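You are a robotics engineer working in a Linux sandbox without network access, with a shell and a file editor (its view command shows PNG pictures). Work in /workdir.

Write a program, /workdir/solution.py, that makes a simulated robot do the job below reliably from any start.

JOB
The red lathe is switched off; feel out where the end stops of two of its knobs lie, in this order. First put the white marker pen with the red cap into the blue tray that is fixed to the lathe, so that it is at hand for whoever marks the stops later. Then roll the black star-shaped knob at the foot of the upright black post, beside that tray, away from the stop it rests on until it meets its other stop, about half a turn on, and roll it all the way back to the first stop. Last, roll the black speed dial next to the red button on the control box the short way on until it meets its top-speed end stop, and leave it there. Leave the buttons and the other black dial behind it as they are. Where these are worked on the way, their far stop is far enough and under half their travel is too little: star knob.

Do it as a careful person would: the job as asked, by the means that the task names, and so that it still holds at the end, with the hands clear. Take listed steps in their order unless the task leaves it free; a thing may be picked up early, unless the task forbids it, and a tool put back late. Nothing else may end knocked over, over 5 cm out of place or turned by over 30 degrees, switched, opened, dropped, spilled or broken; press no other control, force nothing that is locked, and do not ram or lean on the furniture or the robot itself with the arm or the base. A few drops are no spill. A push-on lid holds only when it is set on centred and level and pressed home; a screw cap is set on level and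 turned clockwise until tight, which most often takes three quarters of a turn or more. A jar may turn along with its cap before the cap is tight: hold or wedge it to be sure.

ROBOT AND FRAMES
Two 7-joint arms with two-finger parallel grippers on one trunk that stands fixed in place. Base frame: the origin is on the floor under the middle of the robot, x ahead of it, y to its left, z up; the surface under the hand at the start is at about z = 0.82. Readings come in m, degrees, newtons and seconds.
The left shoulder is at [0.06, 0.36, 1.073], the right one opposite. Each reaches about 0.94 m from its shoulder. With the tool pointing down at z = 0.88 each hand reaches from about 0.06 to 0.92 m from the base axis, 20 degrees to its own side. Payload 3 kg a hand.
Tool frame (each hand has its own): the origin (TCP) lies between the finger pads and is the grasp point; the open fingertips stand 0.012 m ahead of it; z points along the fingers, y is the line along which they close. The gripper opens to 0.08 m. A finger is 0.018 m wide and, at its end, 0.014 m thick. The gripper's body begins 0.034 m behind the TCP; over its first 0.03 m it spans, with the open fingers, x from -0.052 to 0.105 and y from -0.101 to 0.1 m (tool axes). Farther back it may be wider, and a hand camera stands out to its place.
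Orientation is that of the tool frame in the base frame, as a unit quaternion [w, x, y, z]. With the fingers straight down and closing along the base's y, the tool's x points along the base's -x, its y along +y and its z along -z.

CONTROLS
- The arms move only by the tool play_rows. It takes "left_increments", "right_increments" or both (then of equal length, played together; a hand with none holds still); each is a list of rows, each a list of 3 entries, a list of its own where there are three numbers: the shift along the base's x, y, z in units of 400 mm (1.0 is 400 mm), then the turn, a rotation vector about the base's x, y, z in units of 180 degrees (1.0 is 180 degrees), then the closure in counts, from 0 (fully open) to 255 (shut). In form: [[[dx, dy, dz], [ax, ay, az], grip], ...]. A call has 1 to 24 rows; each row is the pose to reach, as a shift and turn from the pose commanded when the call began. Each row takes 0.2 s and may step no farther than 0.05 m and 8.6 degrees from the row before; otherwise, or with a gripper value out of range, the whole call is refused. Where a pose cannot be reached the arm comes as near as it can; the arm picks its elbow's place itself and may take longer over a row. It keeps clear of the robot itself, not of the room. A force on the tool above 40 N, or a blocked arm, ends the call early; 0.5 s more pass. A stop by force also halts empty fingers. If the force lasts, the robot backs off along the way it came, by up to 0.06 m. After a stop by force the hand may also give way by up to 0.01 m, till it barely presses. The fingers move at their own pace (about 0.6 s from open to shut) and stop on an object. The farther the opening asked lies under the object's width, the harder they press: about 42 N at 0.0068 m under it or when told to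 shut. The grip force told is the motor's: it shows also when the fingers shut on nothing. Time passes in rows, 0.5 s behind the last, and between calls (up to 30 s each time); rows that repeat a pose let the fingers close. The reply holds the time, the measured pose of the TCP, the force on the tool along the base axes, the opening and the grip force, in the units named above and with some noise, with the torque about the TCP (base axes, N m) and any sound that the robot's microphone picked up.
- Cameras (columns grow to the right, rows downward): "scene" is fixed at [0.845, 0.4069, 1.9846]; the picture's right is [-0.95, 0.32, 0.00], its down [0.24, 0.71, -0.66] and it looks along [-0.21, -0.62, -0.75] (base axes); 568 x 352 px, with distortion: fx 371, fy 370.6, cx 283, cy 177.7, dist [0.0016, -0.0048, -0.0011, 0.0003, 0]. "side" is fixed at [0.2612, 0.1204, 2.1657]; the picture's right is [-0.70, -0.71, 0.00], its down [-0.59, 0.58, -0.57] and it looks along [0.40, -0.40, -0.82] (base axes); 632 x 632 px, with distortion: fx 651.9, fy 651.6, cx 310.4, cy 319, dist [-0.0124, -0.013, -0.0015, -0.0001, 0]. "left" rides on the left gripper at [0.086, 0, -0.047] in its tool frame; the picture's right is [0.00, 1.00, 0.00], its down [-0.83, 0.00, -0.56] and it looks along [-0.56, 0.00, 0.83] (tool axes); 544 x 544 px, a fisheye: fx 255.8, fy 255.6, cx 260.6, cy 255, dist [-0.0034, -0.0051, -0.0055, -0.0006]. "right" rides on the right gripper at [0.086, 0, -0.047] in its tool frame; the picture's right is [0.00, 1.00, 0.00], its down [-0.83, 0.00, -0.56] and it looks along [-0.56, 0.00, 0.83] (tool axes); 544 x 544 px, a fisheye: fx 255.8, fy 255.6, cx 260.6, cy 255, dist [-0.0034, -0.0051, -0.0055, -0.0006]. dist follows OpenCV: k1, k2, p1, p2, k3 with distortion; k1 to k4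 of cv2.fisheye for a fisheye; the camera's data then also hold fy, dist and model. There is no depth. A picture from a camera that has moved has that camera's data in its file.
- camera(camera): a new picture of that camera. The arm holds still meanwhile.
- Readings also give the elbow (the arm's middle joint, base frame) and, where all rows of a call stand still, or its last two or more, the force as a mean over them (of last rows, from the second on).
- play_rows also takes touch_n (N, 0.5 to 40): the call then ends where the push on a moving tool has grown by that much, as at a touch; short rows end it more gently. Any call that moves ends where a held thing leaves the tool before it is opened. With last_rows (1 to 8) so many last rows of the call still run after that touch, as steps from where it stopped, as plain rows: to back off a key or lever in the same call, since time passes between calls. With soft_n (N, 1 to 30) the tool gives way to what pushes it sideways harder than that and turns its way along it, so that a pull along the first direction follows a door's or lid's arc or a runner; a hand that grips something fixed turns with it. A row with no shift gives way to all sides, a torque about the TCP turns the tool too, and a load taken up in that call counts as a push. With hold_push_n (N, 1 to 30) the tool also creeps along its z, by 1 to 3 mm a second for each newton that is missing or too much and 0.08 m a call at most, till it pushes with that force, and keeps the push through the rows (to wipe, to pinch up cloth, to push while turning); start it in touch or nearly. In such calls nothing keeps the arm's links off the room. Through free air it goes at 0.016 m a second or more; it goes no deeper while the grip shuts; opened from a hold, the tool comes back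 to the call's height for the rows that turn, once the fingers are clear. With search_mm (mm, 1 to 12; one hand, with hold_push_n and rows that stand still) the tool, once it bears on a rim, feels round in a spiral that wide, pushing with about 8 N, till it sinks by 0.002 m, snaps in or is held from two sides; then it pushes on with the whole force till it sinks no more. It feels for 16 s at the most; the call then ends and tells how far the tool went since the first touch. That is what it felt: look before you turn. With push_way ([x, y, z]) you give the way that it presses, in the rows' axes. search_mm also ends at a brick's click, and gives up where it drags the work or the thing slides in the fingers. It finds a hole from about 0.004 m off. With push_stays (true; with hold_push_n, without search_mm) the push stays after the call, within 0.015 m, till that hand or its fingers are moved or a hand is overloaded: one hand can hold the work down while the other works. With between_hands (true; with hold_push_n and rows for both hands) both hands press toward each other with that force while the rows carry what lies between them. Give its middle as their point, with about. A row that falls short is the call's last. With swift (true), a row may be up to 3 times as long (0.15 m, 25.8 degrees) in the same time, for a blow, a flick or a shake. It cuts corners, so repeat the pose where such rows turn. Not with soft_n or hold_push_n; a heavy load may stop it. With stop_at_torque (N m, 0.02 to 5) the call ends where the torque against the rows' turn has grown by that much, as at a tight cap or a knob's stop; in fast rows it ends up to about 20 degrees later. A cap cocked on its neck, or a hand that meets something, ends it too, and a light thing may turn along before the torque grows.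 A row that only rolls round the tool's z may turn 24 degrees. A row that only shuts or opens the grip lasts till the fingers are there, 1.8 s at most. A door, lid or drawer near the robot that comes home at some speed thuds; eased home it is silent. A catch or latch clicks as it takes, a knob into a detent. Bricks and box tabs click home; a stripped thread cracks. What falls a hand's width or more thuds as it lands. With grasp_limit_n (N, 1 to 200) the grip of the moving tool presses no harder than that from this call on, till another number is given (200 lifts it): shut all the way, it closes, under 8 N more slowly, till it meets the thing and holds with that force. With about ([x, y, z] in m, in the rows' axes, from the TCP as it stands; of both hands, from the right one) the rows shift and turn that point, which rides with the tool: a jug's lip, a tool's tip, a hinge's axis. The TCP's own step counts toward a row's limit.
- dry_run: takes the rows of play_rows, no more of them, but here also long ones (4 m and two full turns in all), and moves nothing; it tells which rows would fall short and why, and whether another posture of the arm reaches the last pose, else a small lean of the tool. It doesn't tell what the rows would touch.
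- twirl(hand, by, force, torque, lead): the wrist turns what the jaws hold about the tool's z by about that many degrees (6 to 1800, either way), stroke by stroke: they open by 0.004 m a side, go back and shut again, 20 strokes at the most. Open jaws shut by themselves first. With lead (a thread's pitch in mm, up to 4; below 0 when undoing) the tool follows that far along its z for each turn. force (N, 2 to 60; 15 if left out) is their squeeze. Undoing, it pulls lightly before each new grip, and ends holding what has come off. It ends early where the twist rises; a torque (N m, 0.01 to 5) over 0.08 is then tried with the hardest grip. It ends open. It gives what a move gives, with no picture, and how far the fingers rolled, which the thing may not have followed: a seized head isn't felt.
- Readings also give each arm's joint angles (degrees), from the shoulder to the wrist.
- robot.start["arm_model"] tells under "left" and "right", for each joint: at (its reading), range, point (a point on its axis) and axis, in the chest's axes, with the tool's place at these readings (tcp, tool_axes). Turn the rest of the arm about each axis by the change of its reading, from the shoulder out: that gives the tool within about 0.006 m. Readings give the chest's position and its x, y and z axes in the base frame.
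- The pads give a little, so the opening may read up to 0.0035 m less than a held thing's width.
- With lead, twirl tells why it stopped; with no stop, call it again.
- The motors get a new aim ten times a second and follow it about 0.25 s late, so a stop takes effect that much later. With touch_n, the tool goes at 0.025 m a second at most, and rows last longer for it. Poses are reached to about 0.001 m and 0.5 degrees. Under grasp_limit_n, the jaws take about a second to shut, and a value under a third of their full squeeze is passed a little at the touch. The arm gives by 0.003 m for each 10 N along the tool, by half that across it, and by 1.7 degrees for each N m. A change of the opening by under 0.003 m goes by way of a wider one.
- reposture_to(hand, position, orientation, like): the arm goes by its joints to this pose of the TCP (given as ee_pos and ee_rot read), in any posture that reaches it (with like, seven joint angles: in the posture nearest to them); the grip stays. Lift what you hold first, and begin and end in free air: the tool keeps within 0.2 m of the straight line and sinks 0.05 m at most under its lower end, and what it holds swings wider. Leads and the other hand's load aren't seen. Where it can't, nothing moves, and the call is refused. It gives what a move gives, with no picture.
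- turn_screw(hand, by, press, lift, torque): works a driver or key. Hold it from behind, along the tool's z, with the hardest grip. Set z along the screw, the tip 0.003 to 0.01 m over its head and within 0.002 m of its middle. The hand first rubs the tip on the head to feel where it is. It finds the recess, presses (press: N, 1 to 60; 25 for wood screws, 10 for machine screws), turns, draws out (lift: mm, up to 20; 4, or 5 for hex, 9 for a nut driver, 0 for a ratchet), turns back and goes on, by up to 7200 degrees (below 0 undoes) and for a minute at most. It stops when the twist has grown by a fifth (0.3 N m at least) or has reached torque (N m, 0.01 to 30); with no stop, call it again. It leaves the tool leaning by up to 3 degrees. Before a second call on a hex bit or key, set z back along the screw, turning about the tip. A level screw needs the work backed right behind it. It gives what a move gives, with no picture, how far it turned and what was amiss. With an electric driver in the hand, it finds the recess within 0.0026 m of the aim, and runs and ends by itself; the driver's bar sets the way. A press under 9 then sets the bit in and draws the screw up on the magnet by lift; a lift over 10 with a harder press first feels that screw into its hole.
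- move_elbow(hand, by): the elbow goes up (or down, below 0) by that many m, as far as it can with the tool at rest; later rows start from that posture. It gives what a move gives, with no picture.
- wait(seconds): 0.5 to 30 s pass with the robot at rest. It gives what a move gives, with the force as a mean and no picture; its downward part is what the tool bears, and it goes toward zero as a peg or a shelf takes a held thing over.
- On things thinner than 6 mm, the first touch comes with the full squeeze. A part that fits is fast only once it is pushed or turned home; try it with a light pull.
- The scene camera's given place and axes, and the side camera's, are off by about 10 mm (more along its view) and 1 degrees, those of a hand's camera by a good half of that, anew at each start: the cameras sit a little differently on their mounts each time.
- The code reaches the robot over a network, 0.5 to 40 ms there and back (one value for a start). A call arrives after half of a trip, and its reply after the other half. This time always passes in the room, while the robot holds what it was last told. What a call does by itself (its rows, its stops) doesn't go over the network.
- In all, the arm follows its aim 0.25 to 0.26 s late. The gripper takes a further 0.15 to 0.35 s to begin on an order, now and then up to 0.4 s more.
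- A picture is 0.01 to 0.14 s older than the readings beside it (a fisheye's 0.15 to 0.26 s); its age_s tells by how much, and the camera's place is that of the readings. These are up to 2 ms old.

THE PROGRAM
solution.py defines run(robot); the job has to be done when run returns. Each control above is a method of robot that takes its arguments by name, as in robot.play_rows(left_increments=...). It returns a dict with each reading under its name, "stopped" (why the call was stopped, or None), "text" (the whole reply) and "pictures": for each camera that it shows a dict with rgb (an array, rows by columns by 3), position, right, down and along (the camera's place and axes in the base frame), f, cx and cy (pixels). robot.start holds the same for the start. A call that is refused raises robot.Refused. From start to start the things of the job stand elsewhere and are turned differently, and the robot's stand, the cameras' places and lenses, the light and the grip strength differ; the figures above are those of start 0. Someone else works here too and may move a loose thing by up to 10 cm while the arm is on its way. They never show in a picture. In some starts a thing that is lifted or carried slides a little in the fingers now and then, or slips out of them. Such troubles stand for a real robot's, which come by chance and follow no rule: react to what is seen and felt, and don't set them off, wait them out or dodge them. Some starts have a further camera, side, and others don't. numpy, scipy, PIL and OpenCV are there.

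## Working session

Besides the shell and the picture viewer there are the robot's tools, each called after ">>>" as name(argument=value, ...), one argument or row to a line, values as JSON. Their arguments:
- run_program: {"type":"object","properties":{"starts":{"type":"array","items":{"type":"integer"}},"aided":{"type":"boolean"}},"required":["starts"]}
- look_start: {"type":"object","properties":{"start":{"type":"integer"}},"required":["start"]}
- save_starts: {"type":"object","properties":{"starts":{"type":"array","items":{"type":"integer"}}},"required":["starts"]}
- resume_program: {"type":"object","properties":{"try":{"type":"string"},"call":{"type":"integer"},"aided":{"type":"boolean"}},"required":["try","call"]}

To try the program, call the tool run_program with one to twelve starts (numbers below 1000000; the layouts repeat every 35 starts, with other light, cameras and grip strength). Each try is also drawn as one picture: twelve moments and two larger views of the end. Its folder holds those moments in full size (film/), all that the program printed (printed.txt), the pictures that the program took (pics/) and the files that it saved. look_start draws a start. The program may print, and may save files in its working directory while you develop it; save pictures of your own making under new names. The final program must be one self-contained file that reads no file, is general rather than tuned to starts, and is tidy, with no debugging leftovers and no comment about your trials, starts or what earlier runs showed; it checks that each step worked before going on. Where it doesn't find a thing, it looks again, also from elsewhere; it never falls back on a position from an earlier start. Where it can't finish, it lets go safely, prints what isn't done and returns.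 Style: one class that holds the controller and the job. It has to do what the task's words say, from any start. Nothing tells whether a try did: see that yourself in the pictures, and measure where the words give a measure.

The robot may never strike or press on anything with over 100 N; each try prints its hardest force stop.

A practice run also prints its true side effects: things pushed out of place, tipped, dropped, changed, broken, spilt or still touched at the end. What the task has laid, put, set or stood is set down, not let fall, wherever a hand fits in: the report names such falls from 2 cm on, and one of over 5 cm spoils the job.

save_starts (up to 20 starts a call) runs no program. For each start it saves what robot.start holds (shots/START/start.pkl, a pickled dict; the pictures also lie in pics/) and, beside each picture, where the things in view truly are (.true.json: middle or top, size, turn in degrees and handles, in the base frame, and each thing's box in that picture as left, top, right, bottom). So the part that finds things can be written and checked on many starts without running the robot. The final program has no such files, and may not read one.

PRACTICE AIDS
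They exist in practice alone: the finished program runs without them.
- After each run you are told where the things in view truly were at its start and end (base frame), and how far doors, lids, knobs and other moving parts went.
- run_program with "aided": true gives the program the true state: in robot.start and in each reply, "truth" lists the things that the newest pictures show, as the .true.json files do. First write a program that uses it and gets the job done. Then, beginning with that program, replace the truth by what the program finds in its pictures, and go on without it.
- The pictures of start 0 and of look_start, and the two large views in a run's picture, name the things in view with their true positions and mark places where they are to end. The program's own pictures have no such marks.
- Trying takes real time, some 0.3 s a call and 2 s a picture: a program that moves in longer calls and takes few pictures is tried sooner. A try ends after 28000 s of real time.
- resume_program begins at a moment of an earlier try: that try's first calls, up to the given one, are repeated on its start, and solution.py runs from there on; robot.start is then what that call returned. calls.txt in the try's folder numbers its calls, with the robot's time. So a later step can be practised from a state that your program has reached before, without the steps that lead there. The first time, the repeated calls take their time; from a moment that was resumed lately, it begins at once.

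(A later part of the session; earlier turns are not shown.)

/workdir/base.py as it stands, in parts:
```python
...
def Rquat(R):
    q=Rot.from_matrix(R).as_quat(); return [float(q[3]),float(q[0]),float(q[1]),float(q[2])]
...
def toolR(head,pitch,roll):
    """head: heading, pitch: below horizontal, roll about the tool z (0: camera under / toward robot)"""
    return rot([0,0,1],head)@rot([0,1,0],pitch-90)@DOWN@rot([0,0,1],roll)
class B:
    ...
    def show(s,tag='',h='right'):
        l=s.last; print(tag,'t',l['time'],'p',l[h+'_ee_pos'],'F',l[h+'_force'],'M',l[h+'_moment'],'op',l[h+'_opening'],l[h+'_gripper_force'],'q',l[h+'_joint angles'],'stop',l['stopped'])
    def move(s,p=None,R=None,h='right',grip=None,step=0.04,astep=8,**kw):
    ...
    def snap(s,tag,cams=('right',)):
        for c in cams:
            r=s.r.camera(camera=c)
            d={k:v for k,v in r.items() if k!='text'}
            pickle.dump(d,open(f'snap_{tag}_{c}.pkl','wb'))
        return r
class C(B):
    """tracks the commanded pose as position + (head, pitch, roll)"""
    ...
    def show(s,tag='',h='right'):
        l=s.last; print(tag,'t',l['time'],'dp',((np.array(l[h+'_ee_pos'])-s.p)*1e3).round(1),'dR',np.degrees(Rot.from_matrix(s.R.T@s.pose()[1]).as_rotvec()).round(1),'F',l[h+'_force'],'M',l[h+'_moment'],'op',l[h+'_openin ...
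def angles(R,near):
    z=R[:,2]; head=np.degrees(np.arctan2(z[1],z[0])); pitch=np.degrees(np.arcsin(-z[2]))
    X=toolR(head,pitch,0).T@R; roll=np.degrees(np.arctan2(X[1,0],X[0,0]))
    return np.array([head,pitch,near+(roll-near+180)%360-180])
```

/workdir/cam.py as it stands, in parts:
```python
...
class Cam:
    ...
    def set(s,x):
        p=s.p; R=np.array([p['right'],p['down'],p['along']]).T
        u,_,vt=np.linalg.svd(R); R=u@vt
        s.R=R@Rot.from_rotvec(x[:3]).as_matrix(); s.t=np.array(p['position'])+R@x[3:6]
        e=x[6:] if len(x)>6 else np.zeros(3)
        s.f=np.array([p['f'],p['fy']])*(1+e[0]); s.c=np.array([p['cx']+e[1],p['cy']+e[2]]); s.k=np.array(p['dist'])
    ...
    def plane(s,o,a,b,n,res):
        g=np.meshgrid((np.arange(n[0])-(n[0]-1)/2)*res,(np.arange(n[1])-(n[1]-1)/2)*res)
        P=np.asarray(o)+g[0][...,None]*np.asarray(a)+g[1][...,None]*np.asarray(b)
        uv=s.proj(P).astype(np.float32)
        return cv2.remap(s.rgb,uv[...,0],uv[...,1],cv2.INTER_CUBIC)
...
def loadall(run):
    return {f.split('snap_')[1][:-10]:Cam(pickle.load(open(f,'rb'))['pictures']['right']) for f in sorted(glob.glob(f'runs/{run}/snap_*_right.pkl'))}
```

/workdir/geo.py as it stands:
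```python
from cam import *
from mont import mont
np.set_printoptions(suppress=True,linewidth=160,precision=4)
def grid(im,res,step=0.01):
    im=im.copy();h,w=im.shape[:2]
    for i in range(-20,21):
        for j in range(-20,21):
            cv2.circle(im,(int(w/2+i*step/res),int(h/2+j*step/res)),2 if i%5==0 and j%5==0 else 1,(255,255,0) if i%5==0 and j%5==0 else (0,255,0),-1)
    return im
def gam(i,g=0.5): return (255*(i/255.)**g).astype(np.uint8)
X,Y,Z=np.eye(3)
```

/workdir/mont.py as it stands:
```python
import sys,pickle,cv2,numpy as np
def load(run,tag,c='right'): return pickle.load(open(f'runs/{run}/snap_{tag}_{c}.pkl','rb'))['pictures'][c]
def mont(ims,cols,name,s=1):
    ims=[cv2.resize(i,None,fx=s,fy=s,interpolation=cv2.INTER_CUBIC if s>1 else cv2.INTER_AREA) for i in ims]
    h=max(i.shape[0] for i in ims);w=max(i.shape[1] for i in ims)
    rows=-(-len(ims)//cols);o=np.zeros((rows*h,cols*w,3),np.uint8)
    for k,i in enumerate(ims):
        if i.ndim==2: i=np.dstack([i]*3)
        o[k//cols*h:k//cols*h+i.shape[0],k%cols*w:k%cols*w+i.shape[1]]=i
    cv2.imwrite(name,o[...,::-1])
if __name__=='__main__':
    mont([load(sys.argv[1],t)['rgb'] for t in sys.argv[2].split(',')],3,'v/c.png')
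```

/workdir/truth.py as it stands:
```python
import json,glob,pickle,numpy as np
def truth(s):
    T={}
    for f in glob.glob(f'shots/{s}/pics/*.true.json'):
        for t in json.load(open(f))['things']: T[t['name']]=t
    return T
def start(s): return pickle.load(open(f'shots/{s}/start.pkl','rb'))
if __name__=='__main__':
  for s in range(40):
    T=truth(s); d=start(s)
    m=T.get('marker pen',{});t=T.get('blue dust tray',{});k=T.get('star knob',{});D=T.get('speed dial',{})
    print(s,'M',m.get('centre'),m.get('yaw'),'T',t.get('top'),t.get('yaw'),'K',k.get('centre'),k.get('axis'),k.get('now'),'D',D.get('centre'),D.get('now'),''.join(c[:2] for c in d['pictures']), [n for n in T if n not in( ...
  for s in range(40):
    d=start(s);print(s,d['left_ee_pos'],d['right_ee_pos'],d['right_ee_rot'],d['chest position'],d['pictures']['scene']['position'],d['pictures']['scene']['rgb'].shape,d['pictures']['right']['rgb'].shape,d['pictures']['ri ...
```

```bash
cd /workdir; cat >> base.py <<'E'
from scipy.optimize import least_squares
class P(C):
    def __init__(s,robot,ang=(0,90,0)):
        C.__init__(s,robot,ang); m=robot.start['arm_model']['right']
        s.m={k:np.array(v,float) for k,v in m.items()}; s.ch=np.array(robot.start['chest position'])
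    def q(s): return np.array(s.last['right_joint angles'])
    def fk(s,q):
        m=s.m;R=np.eye(3);t=s.ch.copy();pts=[]
        for i in range(7):
            pts.append(R@m['point'][i]+t)
            Ri=cv2.Rodrigues(m['axis'][i]*np.radians(q[i]-m['at'][i]))[0]
            t=t+R@(m['point'][i]-Ri@m['point'][i]);R=R@Ri
        return R@m['tcp']+t,R@m['tool_axes'].T,np.array(pts)
    def ik(s,p,R,seed,ey=-0.30):
        lo,hi=s.m['range'].T; seed=np.clip(seed,lo+1,hi-1)
        def f(q):
            a,b,pts=s.fk(q)
            return np.concatenate([(a-p)*500,cv2.Rodrigues(b@R.T)[0].ravel()*150,(q-seed)*0.002,[min(0,pts[3][1]-ey)*30],np.maximum(0,15-np.minimum(q-lo,hi-q))*0.2])
        r=least_squares(f,seed,bounds=(lo,hi),x_scale=50)
        return r.x,r.cost,np.linalg.norm(r.fun[:6])
    def jump(s,p,a,seed=None,R=None,ey=-0.30):
        p=np.array(p,float);R=toolR(*a) if R is None else R;q0=s.q()
        q,c,e=s.ik(p,R,q0 if seed is None else np.array(seed,float),ey)
        path=[s.fk(q0+(q-q0)*t) for t in np.linspace(0,1,12)]
        print('  plan',q.round(0),'cost',round(c,2),'err',round(e,2),'min ey',round(min(k[2][3][1] for k in path),3),'minz',round(min(k[0][2] for k in path),3))
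        s.last=s.r.reposture_to(hand='right',position=p.tolist(),orientation=Rquat(R),like=q.tolist())
        s.p=p;s.R=R;s.a=np.array(a,float)
E
cat base.py > solution.py; cat >> solution.py <<'E'
def run(robot):
    b=P(robot)
    def now(name):
        return [t['now'] for t in b.last.get('truth',[]) if t['name']==name]
    def go(tag,p,a,cams=('right',),**kw):
        b.go(p,a,hold=3,**kw); b.show(tag); r=b.snap(tag,cams); return r
    def jp(tag,p,a,cams=('right',),**kw):
        b.jump(p,a,**kw); b.show(tag); b.last=robot.wait(seconds=0.5); b.show(tag); r=b.snap(tag,cams); return r
    b.move([0.30,0.30,1.42],None,h='left')
    jp('m0',[0.42,-0.28,1.05],(0,90,0))
    print(b.last['text'][-900:])
    jp('m1',[0.328,-0.349,0.92],(-88,80,0),ey=-0.22,seed=[-50,-30,70,165,50,30,100])
    print(robot.dry_run(right_increments=[[[0,0,-0.2],[0,0,0],0]])['text'])
    go('m2',[0.328,-0.349,0.875],None,step=0.02,grip=120)
    go('m2b',[0.328,-0.349,0.835],None,step=0.01,touch_n=10)
    b.go(grip=255,hold=4,grasp_limit_n=30); b.show('grip'); b.snap('m3',('right','scene'))
    go('m4',[0.34,-0.33,0.90],None)
    jp('m5',[0.42,-0.25,0.9],(-88,80,0))
    b.go([0.42,-0.25,0.835],step=0.02); b.go(grip=120,hold=3); b.go([0.42,-0.25,1.0])
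    jp('t',[0.6,-0.3,1.3],(0,60,-60))
    D=np.array([0.923,-0.397,1.227])
    jp('l1',D+[-0.08,0.04,0.07],(-10,42,-150),seed=[10,25,-10,80,0,30,-150])
    jp('l2',D+[-0.04,0.0,0.06],(-10,42,-150))
    jp('l3',D+[-0.10,0.0,0.04],(-10,30,-150))
    jp('l4',D+[-0.10,0.02,0.10],(0,42,-150))
    jp('l5',D+[-0.10,0.02,0.10],(0,42,0),seed=b.q()+[0,0,0,0,0,0,150])
    b.grip['right']=150
    go('d0',D+[-0.02,0,0.04],(10,42,0))
    go('d1',D,None,step=0.005,touch_n=5)
    for k in range(3):
        b.go(grip=255,hold=4,grasp_limit_n=12); b.show('grip'); b.snap('dgrip',('right','side'))
        for d in [-4]*5:
            ok=b.go(a=b.a+[d,0,0],hold=2,astep=2,stop_at_torque=0.25)
            print(b.a[0],now('speed dial'),end=' ');b.show()
            if not ok: break
        b.snap('dend',('right','side'))
        b.grip['right']=150;b.path([(b.p,b.R)],hold=4);b.show('open')
        b.a=angles(b.R,0)
        if not ok: break
        b.go(D,(10,42,0))
    b.path([(b.p+np.array([-0.005,0,0.01])*i,b.R) for i in (1,2,3,4,5)],hold=3);b.snap('dlook')
    b.go(D+[-0.10,0.02,0.10],(0,42,0),grip=0); b.jump(b.p,(-10,42,-150),seed=b.q()-[0,0,0,0,0,0,150])
    jp('e1',D+[-0.08,0.04,0.07],(-10,42,-150))
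    jp('e2',D+[-0.04,0.0,0.06],(-10,42,-150))
    jp('e3',D+[-0.10,0.0,0.04],(-10,30,-150))
E
```

```text
(no output)
```

>>> run_program(
  starts=[0],
  aided=true,
)

```text
start 0: the program ran to its end; ended at 103 s after 94 calls; force stops 0; side effects: none; picture: runs/009_start0/film.png
truly, at the start (base frame, m): marker pen middle [0.328, -0.349, 0.829], turned 92.0 degrees; blue dust tray top [0.798, -0.05, 0.968], turned -90.0 degrees; star knob middle [0.846, -0.222, 0.998], turned to 180.0 degrees (shut 0.0, open 180.0); speed dial middle [0.923, -0.397, 1.216], turned to 235.0 degrees (shut 0.0, open 270.0)
truly, at the end (base frame, m): marker pen middle [0.421, -0.25, 0.829], turned 92.0 degrees; blue dust tray top [0.798, -0.05, 0.968], turned -90.0 degrees; star knob middle [0.846, -0.222, 0.998], turned to 180.0 degrees (shut 0.0, open 180.0); speed dial middle [0.923, -0.397, 1.216], turned to 270.0 degrees (shut 0.0, open 270.0); red stop button middle [0.919, -0.352, 1.213], slid to -0.0 (shut 0.0, open 0.004); green start button middle [0.919, -0.316, 1.213], slid to -0.0 (shut 0.0, open 0.004); direction switch middle [0.976, -0.401, 1.215], turned to 0.0 degrees (shut 0.0, open 60.0); four-jaw chuck middle [0.95, -0.235, 1.105], turned to -0.0 degrees (shut 0.0, open 360.0); chuck screw middle [0.916, -0.187, 1.132], turned to 853.3 degrees (shut 0.0, open 1440.0); fourth chuck jaw middle [0.946, -0.153, 1.141], slid to 0.008 (shut 0.0, open 0.014); accessory post middle [0.884, -0.2, 1.047], slid to -0.0 (shut 0.0, open 0.035); first chuck jaw middle [0.914, -0.153, 1.101], slid to 0.008 (shut 0.0, open 0.014); wood lathe plug middle [0.75, -0.588, 1.02], turned -180.0 degrees; third chuck jaw middle [0.986, -0.153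, 1.109], slid to 0.008 (shut 0.0, open 0.014); second chuck jaw middle [0.954, -0.153, 1.069], slid to 0.008 (shut 0.0, open 0.014); tool rest middle [1.07, -0.199, 1.061], slid to -0.0 (shut -0.01, open 0.03)
truly, parts that move: star knob turns from 0 (shut) to 180 (open) degrees: 180 at the start, 180 to 180 on the way, 180 at the end; speed dial turns from 0 (shut) to 270 (open) degrees: 235 at the start, 235 to 270 on the way, 270 at the end; spare drawer slides from 0 (shut) to 280 (open) mm: 0 at the start, 0 to 0 on the way, 0 at the end; drill drawer slides from 0 (shut) to 280 (open) mm: 0 at the start, 0 to 0 on the way, 0 at the end; green start button slides from 0 (shut) to 4 (open) mm: -0 at the start, -0 to -0 on the way, -0 at the end; red stop button slides from 0 (shut) to 4 (open) mm: -0 at the start, -0 to -0 on the way, -0 at the end; chuck screw turns from 0 (shut) to 1440 (open) degrees: 853.3 at the start, 853.3 to 853.3 on the way, 853.3 at the end; accessory post slides from 0 (shut) to 35 (open) mm: -0 at the start, -0 to -0 on the way, -0 at the end
0.2] dR [-0.2 -0.2  0. ] F [0.6, -0.3, 0.3] M [0.01, -0.01, 0.02] op 0.0324 0.0 q [24, 46, -47, 58, 36, 39, -6] ey -0.3049 
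grip t 78.7 dp [ 0.   0.1 -0.3] dR [-0.2  0.1  0. ] F [-0.7, -0.1, -0.2] M [-0.01, 0.02, 0.02] op 0.0257 8.6 q [14, 43, -32, 56, 45, 43, -33] ey -0.3388 
6.0 [270.0]  t 80.1 dp [ 0.3  0.1 -0.2] dR [-0.3  0.1  0. ] F [0.2, -0.2, 0.0] M [0.01, -0.05, 0.03] op 0.0257 9.4 q [18, 44, -37, 56, 46, 42, -29] ey -0.3264 
2.0 [270.0]  t 81.4 dp [ 0.7  0.1 -0.1] dR [-0.  -0.2  0.1] F [5.2, -0.9, 1.6] M [0.04, -0.05, 0.13] op 0.0257 9.5 q [20, 44, -40, 57, 44, 41, -23] ey -0.3193 
-2.0 [270.0]  t 82.7 dp [ 0.6  0.1 -0.2] dR [ 0.3 -0.2 -0.1] F [1.5, -1.5, 0.4] M [0.08, -0.03, 0.04] op 0.0257 9.4 q [22, 45, -43, 58, 41, 40, -18] ey -0.316 
-6.0 [270.0]  t 84.0 dp [ 0.5  0.  -0.1] dR [-0.  -0.3 -0.2] F [3.4, -1.0, 0.8] M [-0.03, -0.02, 0.0] op 0.0256 9.5 q [24, 46, -45, 58, 40, 39, -12] ey -0.3065 
-10.0 [270.0]  t 85.3 dp [ 0.3  0.1 -0.1] dR [-0.1 -0.1 -0.3] F [4.0, 0.8, 1.4] M [-0.03, -0.04, -0.02] op 0.0256 9.1 q [25, 47, -48, 58, 37, 39, -6] ey -0.3049 
open t 87.3 dp [ 0.3  0.1 -0.1] dR [-0.  -0.1 -0.2] F [-1.0, -0.5, -0.4] M [0.03, -0.02, 0.01] op 0.0328 0.1 q [25, 47, -48, 58, 37, 39, -6] ey -0.3049 
  plan [  41.   22.  -52.   80.   17.   38. -149.] cost 0.0 err 0.0 min ey -0.306 minz 1.326
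  plan [  36.   24.  -44.   79.   13.   35. -146.] cost 0.0 err 0.0 min ey -0.309 minz 1.297
e1 t 96.9 dp [-0.  -0.5  0.6] dR [-0.1 -0.1  0. ] F [-0.7, -0.2, 0.2] M [0.05, -0.01, 0.01] op 0.08 0.1 q [36, 24, -45, 79, 14, 36, -146] ey -0.2985 
e1 t 98.0 dp [-0.1  0.4 -0.2] dR [-0.1 -0.2 -0.1] F [-0.3, -0.4, -1.1] M [0.01, 0.01, -0.01] op 0.08 0.1 q [36, 24, -44, 79, 14, 36, -146] ey -0.2985 
  plan [  29.   36.  -48.   66.   30.   41. -155.] cost 0.0 err 0.0 min ey -0.3 minz 1.287
e2 t 99.3 dp [ 0.1 -0.3 -0. ] dR [-0.2  0.  -0. ] F [0.1, -0.4, 0.0] M [0.02, 0.01, -0.02] op 0.08 0.1 q [27, 35, -44, 66, 26, 40, -153] ey -0.3038 
e2 t 100.3 dp [-0.1  0.1 -0.2] dR [-0.2  0.1 -0. ] F [0.7, 0.0, -0.1] M [0.0, 0.0, -0.02] op 0.08 0.1 q [27, 35, -44, 66, 26, 40, -153] ey -0.3038 
  plan [  48.   23.  -56.   96.   32.   12. -163.] cost 0.01 err 0.0 min ey -0.306 minz 1.267
e3 t 102.0 dp [ 0.3  0.1 -0.4] dR [ 0.  0. -0.] F [0.0, -1.1, 0.3] M [-0.01, -0.01, 0.0] op 0.08 0.0 q [45, 22, -53, 97, 26, 11, -159] ey -0.2923 
e3 t 103.0 dp [ 0.2 -0.2 -0.1] dR [ 0.  -0.1 -0. ] F [0.3, 0.0, -0.6] M [0.02, -0.01, 0.04] op 0.08 0.1 q [45, 22, -53, 97, 26, 11, -159] ey -0.2923
```

```bash
cd /workdir; cat runs/009_start0/printed.txt | grep -v '^left\|^chest' | cut -c1-200 | head -48
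```

```text
  plan [-14. -34.  25. 152.  16.  60.  -0.] cost 0.02 err 0.0 min ey -0.358 minz 1.05
m0 t 5.0 dp [0.  0.1 0.6] dR [-0.1  0.2  0. ] F [0.4, -0.5, 0.4] M [-0.01, 0.04, -0.01] op 0.0799 0.2 q [-13, -33, 24, 152, 15, 60, 0] ey -0.3005 
m0 t 6.0 dp [ 0.2 -0.1  0.4] dR [-0.1  0.2  0. ] F [0.5, 0.3, -0.2] M [0.0, 0.02, 0.0] op 0.0799 0.1 q [-13, -33, 24, 152, 15, 60, 0] ey -0.3005 
time: 6.0
right_ee_pos: [0.4202, -0.2801, 1.0504]
right_ee_rot: [-0.002, 0.0, 1.0, 0.001]
right_force: [0.5, 0.3, -0.2]
right_mean force: [-0.02, 0.27, 0.02]
right_moment: [0.0, 0.02, 0.0]
right_opening: 0.0799
right_gripper_force: 0.1
right_joint angles: [-12.6, -33.2, 23.9, 151.5, 14.9, 60.5, 0.2]
right_elbow: [-0.0419, -0.3005, 1.3806]
  plan [-49. -85.  78. 171.  70.  80.  49.] cost 3.13 err 0.22 min ey -0.303 minz 0.92
m1 t 8.3 dp [-0.2  0.   0.2] dR [-0.  -0.1  0.3] F [-0.7, -0.6, 0.7] M [0.02, -0.01, 0.02] op 0.0799 0.1 q [-47, -81, 77, 172, 68, 77, 50] ey -0.0779 
m1 t 9.4 dp [-0.3  0.   0.2] dR [-0.1 -0.1  0.1] F [0.5, 0.8, -0.3] M [0.0, -0.02, 0.02] op 0.0799 0.0 q [-47, -81, 77, 172, 68, 76, 50] ey -0.0784 
every row is in reach
m2 t 11.1 dp [-0.3  0.1 -0.2] dR [-0.1 -0.1  0.1] F [0.5, 1.0, 0.6] M [0.0, -0.01, 0.0] op 0.042 0.2 q [-49, -78, 88, 172, 79, 71, 49] ey -0.0742 
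m2b t 13.9 dp [-0.6  0.5 -0.1] dR [-0.1 -0.1  0.1] F [0.0, 0.1, -0.2] M [0.02, 0.04, -0.02] op 0.042 0.0 q [-52, -75, 98, 171, 88, 66, 48] ey -0.0666 
grip t 17.8 dp [-0.6  0.5 -0.1] dR [-0.1 -0.1  0.1] F [-0.1, 0.3, 0.3] M [0.01, 0.02, 0.01] op 0.0162 23.6 q [-52, -75, 98, 171, 88, 66, 48] ey -0.0666 
m4 t 19.4 dp [-1.4  1.  -0.5] dR [-0.1 -0.1  0.1] F [-0.6, 0.3, -1.2] M [0.02, 0.05, 0.01] op 0.0162 23.9 q [-48, -79, 82, 170, 72, 74, 53] ey -0.0776 
  plan [-58. -72.  87. 152.  69.  70.  62.] cost 0.0 err 0.0 min ey -0.078 minz 0.899
m5 t 20.7 dp [ 0.4 -0.2  0.3] dR [0.  0.1 0.2] F [0.2, 0.0, -0.6] M [-0.01, -0.03, -0.03] op 0.0162 23.6 q [-58, -73, 87, 152, 70, 71, 61] ey -0.0623 
m5 t 21.7 dp [ 0.2 -0.3  0.2] dR [ 0.  -0.1  0.2] F [0.5, 0.2, -0.1] M [0.01, 0.01, 0.0] op 0.0162 23.6 q [-58, -73, 87, 152, 70, 71, 61] ey -0.0623 
  plan [-37. -25.  36. 116.  18.  55. -66.] cost 0.05 err 0.0 min ey -0.277 minz 1.001
t t 30.0 dp [0.2 0.6 0.5] dR [ 0.1 -0.1 -0.1] F [-0.2, 0.4, 0.3] M [0.0, 0.0, 0.05] op 0.0423 0.1 q [-36, -25, 35, 116, 17, 55, -66] ey -0.2821 
t t 31.0 dp [0.  0.3 0.2] dR [ 0.  -0.1 -0. ] F [0.5, -0.2, 0.5] M [0.03, -0.02, -0.02] op 0.0423 0.1 q [-36, -25, 35, 116, 17, 55, -66] ey -0.2802 
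  plan [  35.   24.  -43.   79.   13.   35. -145.] cost 0.0 err 0.0 min ey -0.366 minz 1.285
l1 t 34.0 dp [ 0.1  0.2 -0.3] dR [-0.2 -0.1  0.1] F [-0.6, -1.0, -0.2] M [0.01, -0.01, -0.01] op 0.0423 0.0 q [33, 23, -40, 79, 10, 35, -144] ey -0.3049 
l1 t 35.0 dp [-0.   0.  -0.2] dR [-0.  -0.2  0.1] F [0.6, 0.6, 0.5] M [-0.01, 0.02, -0.04] op 0.0423 0.1 q [33, 23, -40, 79, 10, 35, -144] ey -0.3049 
  plan [  29.   36.  -48.   66.   29.   41. -155.] cost 0.0 err 0.0 min ey -0.306 minz 1.287
l2 t 36.2 dp [ 0.  -0.1 -0. ] dR [ 0.1  0.  -0. ] F [0.6, 0.0, 0.4] M [0.0, 0.01, 0.01] op 0.0423 0.0 q [27, 35, -44, 66, 26, 40, -153] ey -0.3058 
l2 t 37.2 dp [-0.1  0.   0.2] dR [ 0.1  0.1 -0. ] F [0.4, -0.3, 0.3] M [0.02, -0.02, -0.02] op 0.0423 0.1 q [27, 35, -44, 66, 26, 40, -153] ey -0.3058 
  plan [  48.   23.  -57.   96.   32.   12. -163.] cost 0.01 err 0.0 min ey -0.306 minz 1.267
l3 t 39.1 dp [-0.   0.7  0.1] dR [0.1 0.1 0. ] F [0.0, 0.6, 0.4] M [-0.05, 0.03, -0.04] op 0.0423 0.1 q [45, 22, -53, 97, 26, 11, -159] ey -0.2923 
l3 t 40.1 dp [ 0.1  0.5 -0.1] dR [ 0.  -0.1 -0. ] F [0.2, -0.7, -0.6] M [-0.01, 0.02, 0.0] op 0.0423 0.1 q [45, 22, -53, 97, 26, 11, -159] ey -0.2923 
  plan [  42.   22.  -54.   80.   31.   40. -168.] cost 0.0 err 0.0 min ey -0.3 minz 1.267
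l4 t 41.6 dp [-0.  -0.4 -0.5] dR [-0.2 -0.1 -0.3] F [0.0, -0.6, 0.4] M [-0.01, 0.01, 0.0] op 0.0423 0.1 q [39, 21, -50, 80, 27, 39, -166] ey -0.3074 
l4 t 42.6 dp [-0.2  0.4 -0.4] dR [-0.2  0.  -0.3] F [0.5, -0.9, 0.9] M [-0.06, -0.01, 0.02] op 0.0423 0.0 q [39, 21, -50, 80, 27, 39, -166] ey -0.3074 
  plan [ 42.  22. -54.  80.  31.  40. -18.] cost 0.0 err 0.0 min ey -0.307 minz 1.327
l5 t 46.9 dp [-0.2 -0.4  0.3] dR [ 0.  -0.   0.1] F [-0.4, 0.5, 0.5] M [0.0, 0.0, 0.01] op 0.0423 0.1 q [41, 22, -53, 80, 30, 40, -17] ey -0.2984 
l5 t 47.9 dp [-0.  -0.1  0.1] dR [-0.2 -0.  -0.1] F [-0.7, 0.4, 0.4] M [0.03, -0.04, 0.02] op 0.0423 0.1 q [41, 22, -53, 80, 30, 40, -18] ey -0.2984 
d0 t 49.6 dp [-0.4  0.6  1.1] dR [0.3 0.2 0.2] F [-0.2, -0.1, 0.1] M [0.02, -0.03, -0.01] op 0.0327 0.0 q [19, 39, -38, 58, 46, 46, -32] ey -0.3299 
d1 t 52.6 dp [-0.2 -0.3 -0.4] dR [0.3 0.2 0.2] F [0.3, 0.6, -0.2] M [0.04, -0.03, 0.0] op 0.0327 0.0 q [16, 44, -36, 56, 48, 44, -33] ey -0.3297 
grip t 54.9 dp [-0.3 -0.2 -0.4] dR [-0.2  0.1 -0.1] F [-0.2, 0.6, 0.6] M [0.01, 0.01, 0.01] op 0.0257 8.1 q [16, 44, -36, 56, 48, 44, -34] ey -0.3297 
6.0 [239.1]  t 56.3 dp [-0.3 -0.1 -0.3] dR [-0.  -0.4 -0.2] F [-1.2, -0.3, 0.5] M [0.05, -0.03, 0.05] op 0.0257 8.7 q [18, 44, -38, 57, 46, 42, -29] ey -0.3228 
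2.0 [243.1]  t 57.6 dp [-0.3 -0.2 -0.3] dR [ 0.1 -0.3  0.1] F [0.7, -1.7, -0.1] M [0.04, -0.04, -0.01] op 0.0257 8.0 q [20, 44, -40, 58, 44, 40, -24] ey -0.3191 
-2.0 [246.8]  t 59.0 dp [-0.3 -0.2 -0.2] dR [-0.3 -0.3  0. ] F [0.0, -0.8, 0.3] M [0.01, 0.0, -0.03] op 0.0257 7.9 q [22, 45, -43, 58, 42, 39, -18] ey -0.3116 
```

```bash
cd /workdir; cat runs/009_start0/printed.txt | grep -v '^left\|^chest' | sed 's/ q \[.*ey//' | cut -c1-200 | sed -n 49,66p; python3 mont.py 009_start0 m2,m3,m5,l2,e2,e3
```

```text
-6.0 [250.5]  t 60.3 dp [-0.2 -0.1 -0.2] dR [-0.1 -0.2 -0.1] F [0.7, -1.4, -0.5] M [0.01, -0.01, 0.01] op 0.0256 7.5 -0.3061 
-10.0 [254.5]  t 61.6 dp [-0.2 -0.1 -0.1] dR [-0.  -0.2  0.1] F [0.7, -1.5, 0.2] M [0.01, 0.02, -0.02] op 0.0256 7.6 -0.301 
open t 63.6 dp [-0.2 -0.1 -0.1] dR [-0.  -0.2  0.1] F [-0.3, 0.7, 0.1] M [0.02, 0.0, 0.0] op 0.0328 0.0 -0.301 
grip t 66.8 dp [0.2 0.1 0. ] dR [-0.1 -0.2 -0.1] F [0.0, -0.1, -0.8] M [0.0, 0.02, 0.0] op 0.0254 13.1 -0.3339 
6.0 [258.6]  t 68.2 dp [0.3 0.  0.1] dR [-0.1 -0.2  0.2] F [0.1, -1.1, 1.3] M [0.0, 0.01, -0.02] op 0.0254 13.4 -0.3254 
2.0 [262.7]  t 69.5 dp [0.3 0.  0.1] dR [ 0.1 -0.1  0.1] F [-0.2, -1.1, 0.0] M [0.08, 0.04, 0.01] op 0.0254 13.5 -0.3228 
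-2.0 [266.4]  t 70.8 dp [0.3 0.  0.2] dR [-0.2 -0.   0.1] F [-0.1, -1.7, -0.7] M [0.02, 0.03, -0.01] op 0.0254 13.0 -0.3162 
-6.0 [269.9]  t 72.1 dp [0.4 0.  0.2] dR [-0.1  0.   0.2] F [-0.3, -0.3, -0.1] M [-0.01, -0.03, -0.01] op 0.0255 12.8 -0.3084 
-10.0 [270.0]  t 73.5 dp [0.4 0.  0.3] dR [-0.2 -0.2  0. ] F [3.5, -1.7, 1.2] M [0.04, -0.06, 0.07] op 0.0255 12.4 -0.3049 
open t 75.2 dp [0.4 0.  0.2] dR [-0.2 -0.2  0. ] F [0.6, -0.3, 0.3] M [0.01, -0.01, 0.02] op 0.0324 0.0 -0.3049 
grip t 78.7 dp [ 0.   0.1 -0.3] dR [-0.2  0.1  0. ] F [-0.7, -0.1, -0.2] M [-0.01, 0.02, 0.02] op 0.0257 8.6 -0.3388 
6.0 [270.0]  t 80.1 dp [ 0.3  0.1 -0.2] dR [-0.3  0.1  0. ] F [0.2, -0.2, 0.0] M [0.01, -0.05, 0.03] op 0.0257 9.4 -0.3264 
2.0 [270.0]  t 81.4 dp [ 0.7  0.1 -0.1] dR [-0.  -0.2  0.1] F [5.2, -0.9, 1.6] M [0.04, -0.05, 0.13] op 0.0257 9.5 -0.3193 
-2.0 [270.0]  t 82.7 dp [ 0.6  0.1 -0.2] dR [ 0.3 -0.2 -0.1] F [1.5, -1.5, 0.4] M [0.08, -0.03, 0.04] op 0.0257 9.4 -0.316 
-6.0 [270.0]  t 84.0 dp [ 0.5  0.  -0.1] dR [-0.  -0.3 -0.2] F [3.4, -1.0, 0.8] M [-0.03, -0.02, 0.0] op 0.0256 9.5 -0.3065 
-10.0 [270.0]  t 85.3 dp [ 0.3  0.1 -0.1] dR [-0.1 -0.1 -0.3] F [4.0, 0.8, 1.4] M [-0.03, -0.04, -0.02] op 0.0256 9.1 -0.3049 
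open t 87.3 dp [ 0.3  0.1 -0.1] dR [-0.  -0.1 -0.2] F [-1.0, -0.5, -0.4] M [0.03, -0.02, 0.01] op 0.0328 0.1 -0.3049 
  plan [  41.   22.  -52.   80.   17.   38. -149.] cost 0.0 err 0.0 min ey -0.306 minz 1.326
```

View /workdir/v/c.png

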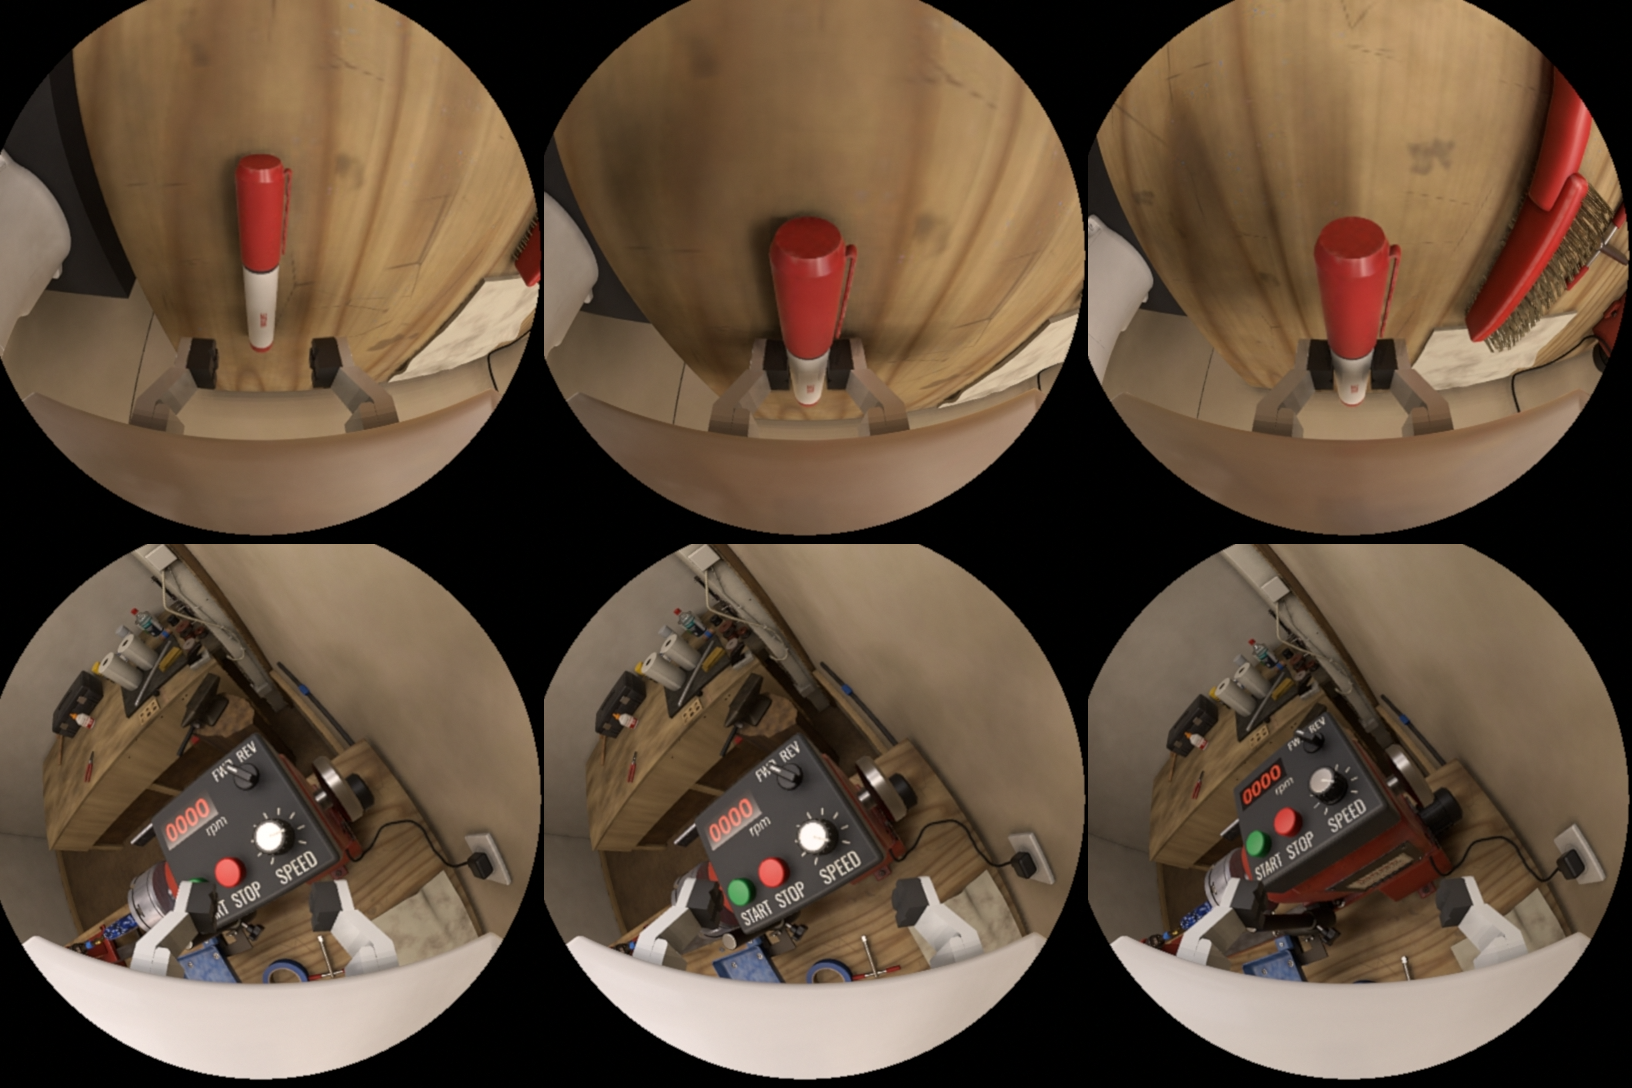

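```bash
cd /workdir; cat > t.py <<'E'
from geo import *
from truth import *
C=loadall('009_start0');x=np.load('x0.npy')
for c in C.values():c.set(x)
ims=[]
for t in ('l1','l2','l3','l4','e1','e2','e3','dlook'):
    ims.append(C[t].plane([.923,-.397,1.2265],-Y,-X,(200,200),1/4000))
a=np.hstack(ims)
m=np.array([np.cos(np.radians(92)),np.sin(np.radians(92)),0]);n=np.cross(Z,m)
b=np.hstack([grid(C[t].plane([.328,-.349,.829],m,-n,(533,200),1/3000),1/3000) for t in ('m0','m1','m2')]+[np.zeros((200,1,3),np.uint8)])
rows=[a,b]
for k in range(3):
  r=[]
  for s in range(k*8+1,k*8+9):
    T=truth(s)['marker pen'];d=start(s);y=np.radians(T['yaw']);m=np.array([np.cos(y),np.sin(y),0]);n=np.cross(Z,m)
    r.append(np.vstack([Cam(d['pictures'][h]).plane(T['centre'],m,-n,(200,70),1/1000) for h in ('right','left')]))
  rows.append(np.hstack(r))
cv2.imwrite('v/c.png',np.vstack(rows)[...,::-1])
for s in range(40):
    d=start(s);print(s,[np.median(d['pictures'][h]['rgb'][150:200,200:340].reshape(-1,3),0).astype(int).tolist() for h in('right','left')],end='; ')
E
python3 t.py
```

```text
0 [[150, 117, 79], [184, 148, 102]]; 1 [[176, 151, 108], [194, 165, 119]]; 2 [[166, 138, 102], [169, 142, 101]]; 3 [[140, 119, 83], [169, 139, 94]]; 4 [[150, 119, 89], [166, 144, 103]]; 5 [[121, 96, 63], [183, 154, 106]]; 6 [[188, 157, 114], [194, 173, 130]]; 7 [[160, 129, 91], [153, 129, 90]]; 8 [[153, 128, 96], [147, 129, 96]]; 9 [[160, 137, 99], [177, 148, 111]]; 10 [[146, 117, 81], [141, 121, 86]]; 11 [[145, 124, 88], [178, 149, 107]]; 12 [[141, 121, 87], [167, 144, 105]]; 13 [[125, 109, 78], [142, 125, 89]]; 14 [[140, 113, 80], [141, 126, 95]]; 15 [[144, 124, 92], [156, 136, 102]]; 16 [[188, 166, 131], [144, 126, 96]]; 17 [[143, 128, 95], [185, 158, 113]]; 18 [[134, 120, 91], [167, 142, 102]]; 19 [[196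, 169, 126], [195, 166, 126]]; 20 [[128, 110, 85], [154, 134, 103]]; 21 [[149, 128, 93], [159, 140, 101]]; 22 [[146, 122, 92], [162, 135, 99]]; 23 [[155, 128, 96], [177, 152, 115]]; 24 [[183, 157, 115], [203, 177, 131]]; 25 [[142, 109, 72], [155, 129, 84]]; 26 [[125, 119, 94], [162, 145, 111]]; 27 [[151, 128, 96], [145, 128, 99]]; 28 [[189, 146, 99], [185, 162, 121]]; 29 [[154, 128, 93], [186, 155, 112]]; 30 [[164, 135, 96], [150, 126, 90]]; 31 [[157, 127, 92], [167, 138, 101]]; 32 [[139, 113, 81], [157, 135, 100]]; 33 [[155, 130, 95], [178, 149, 110]]; 34 [[170, 141, 101], [163, 139, 99]]; 35 [[179, 154, 106], [177, 147, 100]]; 36 [[174, 147, 111], [183, 151, 112]]; 37 [[179, 158, 118], [201, 170, 129]]; 38 [[152, 133, 98], [160, 137, 100]]; 39 [[198, 168, 125], [198, 166, 119]]; 
```

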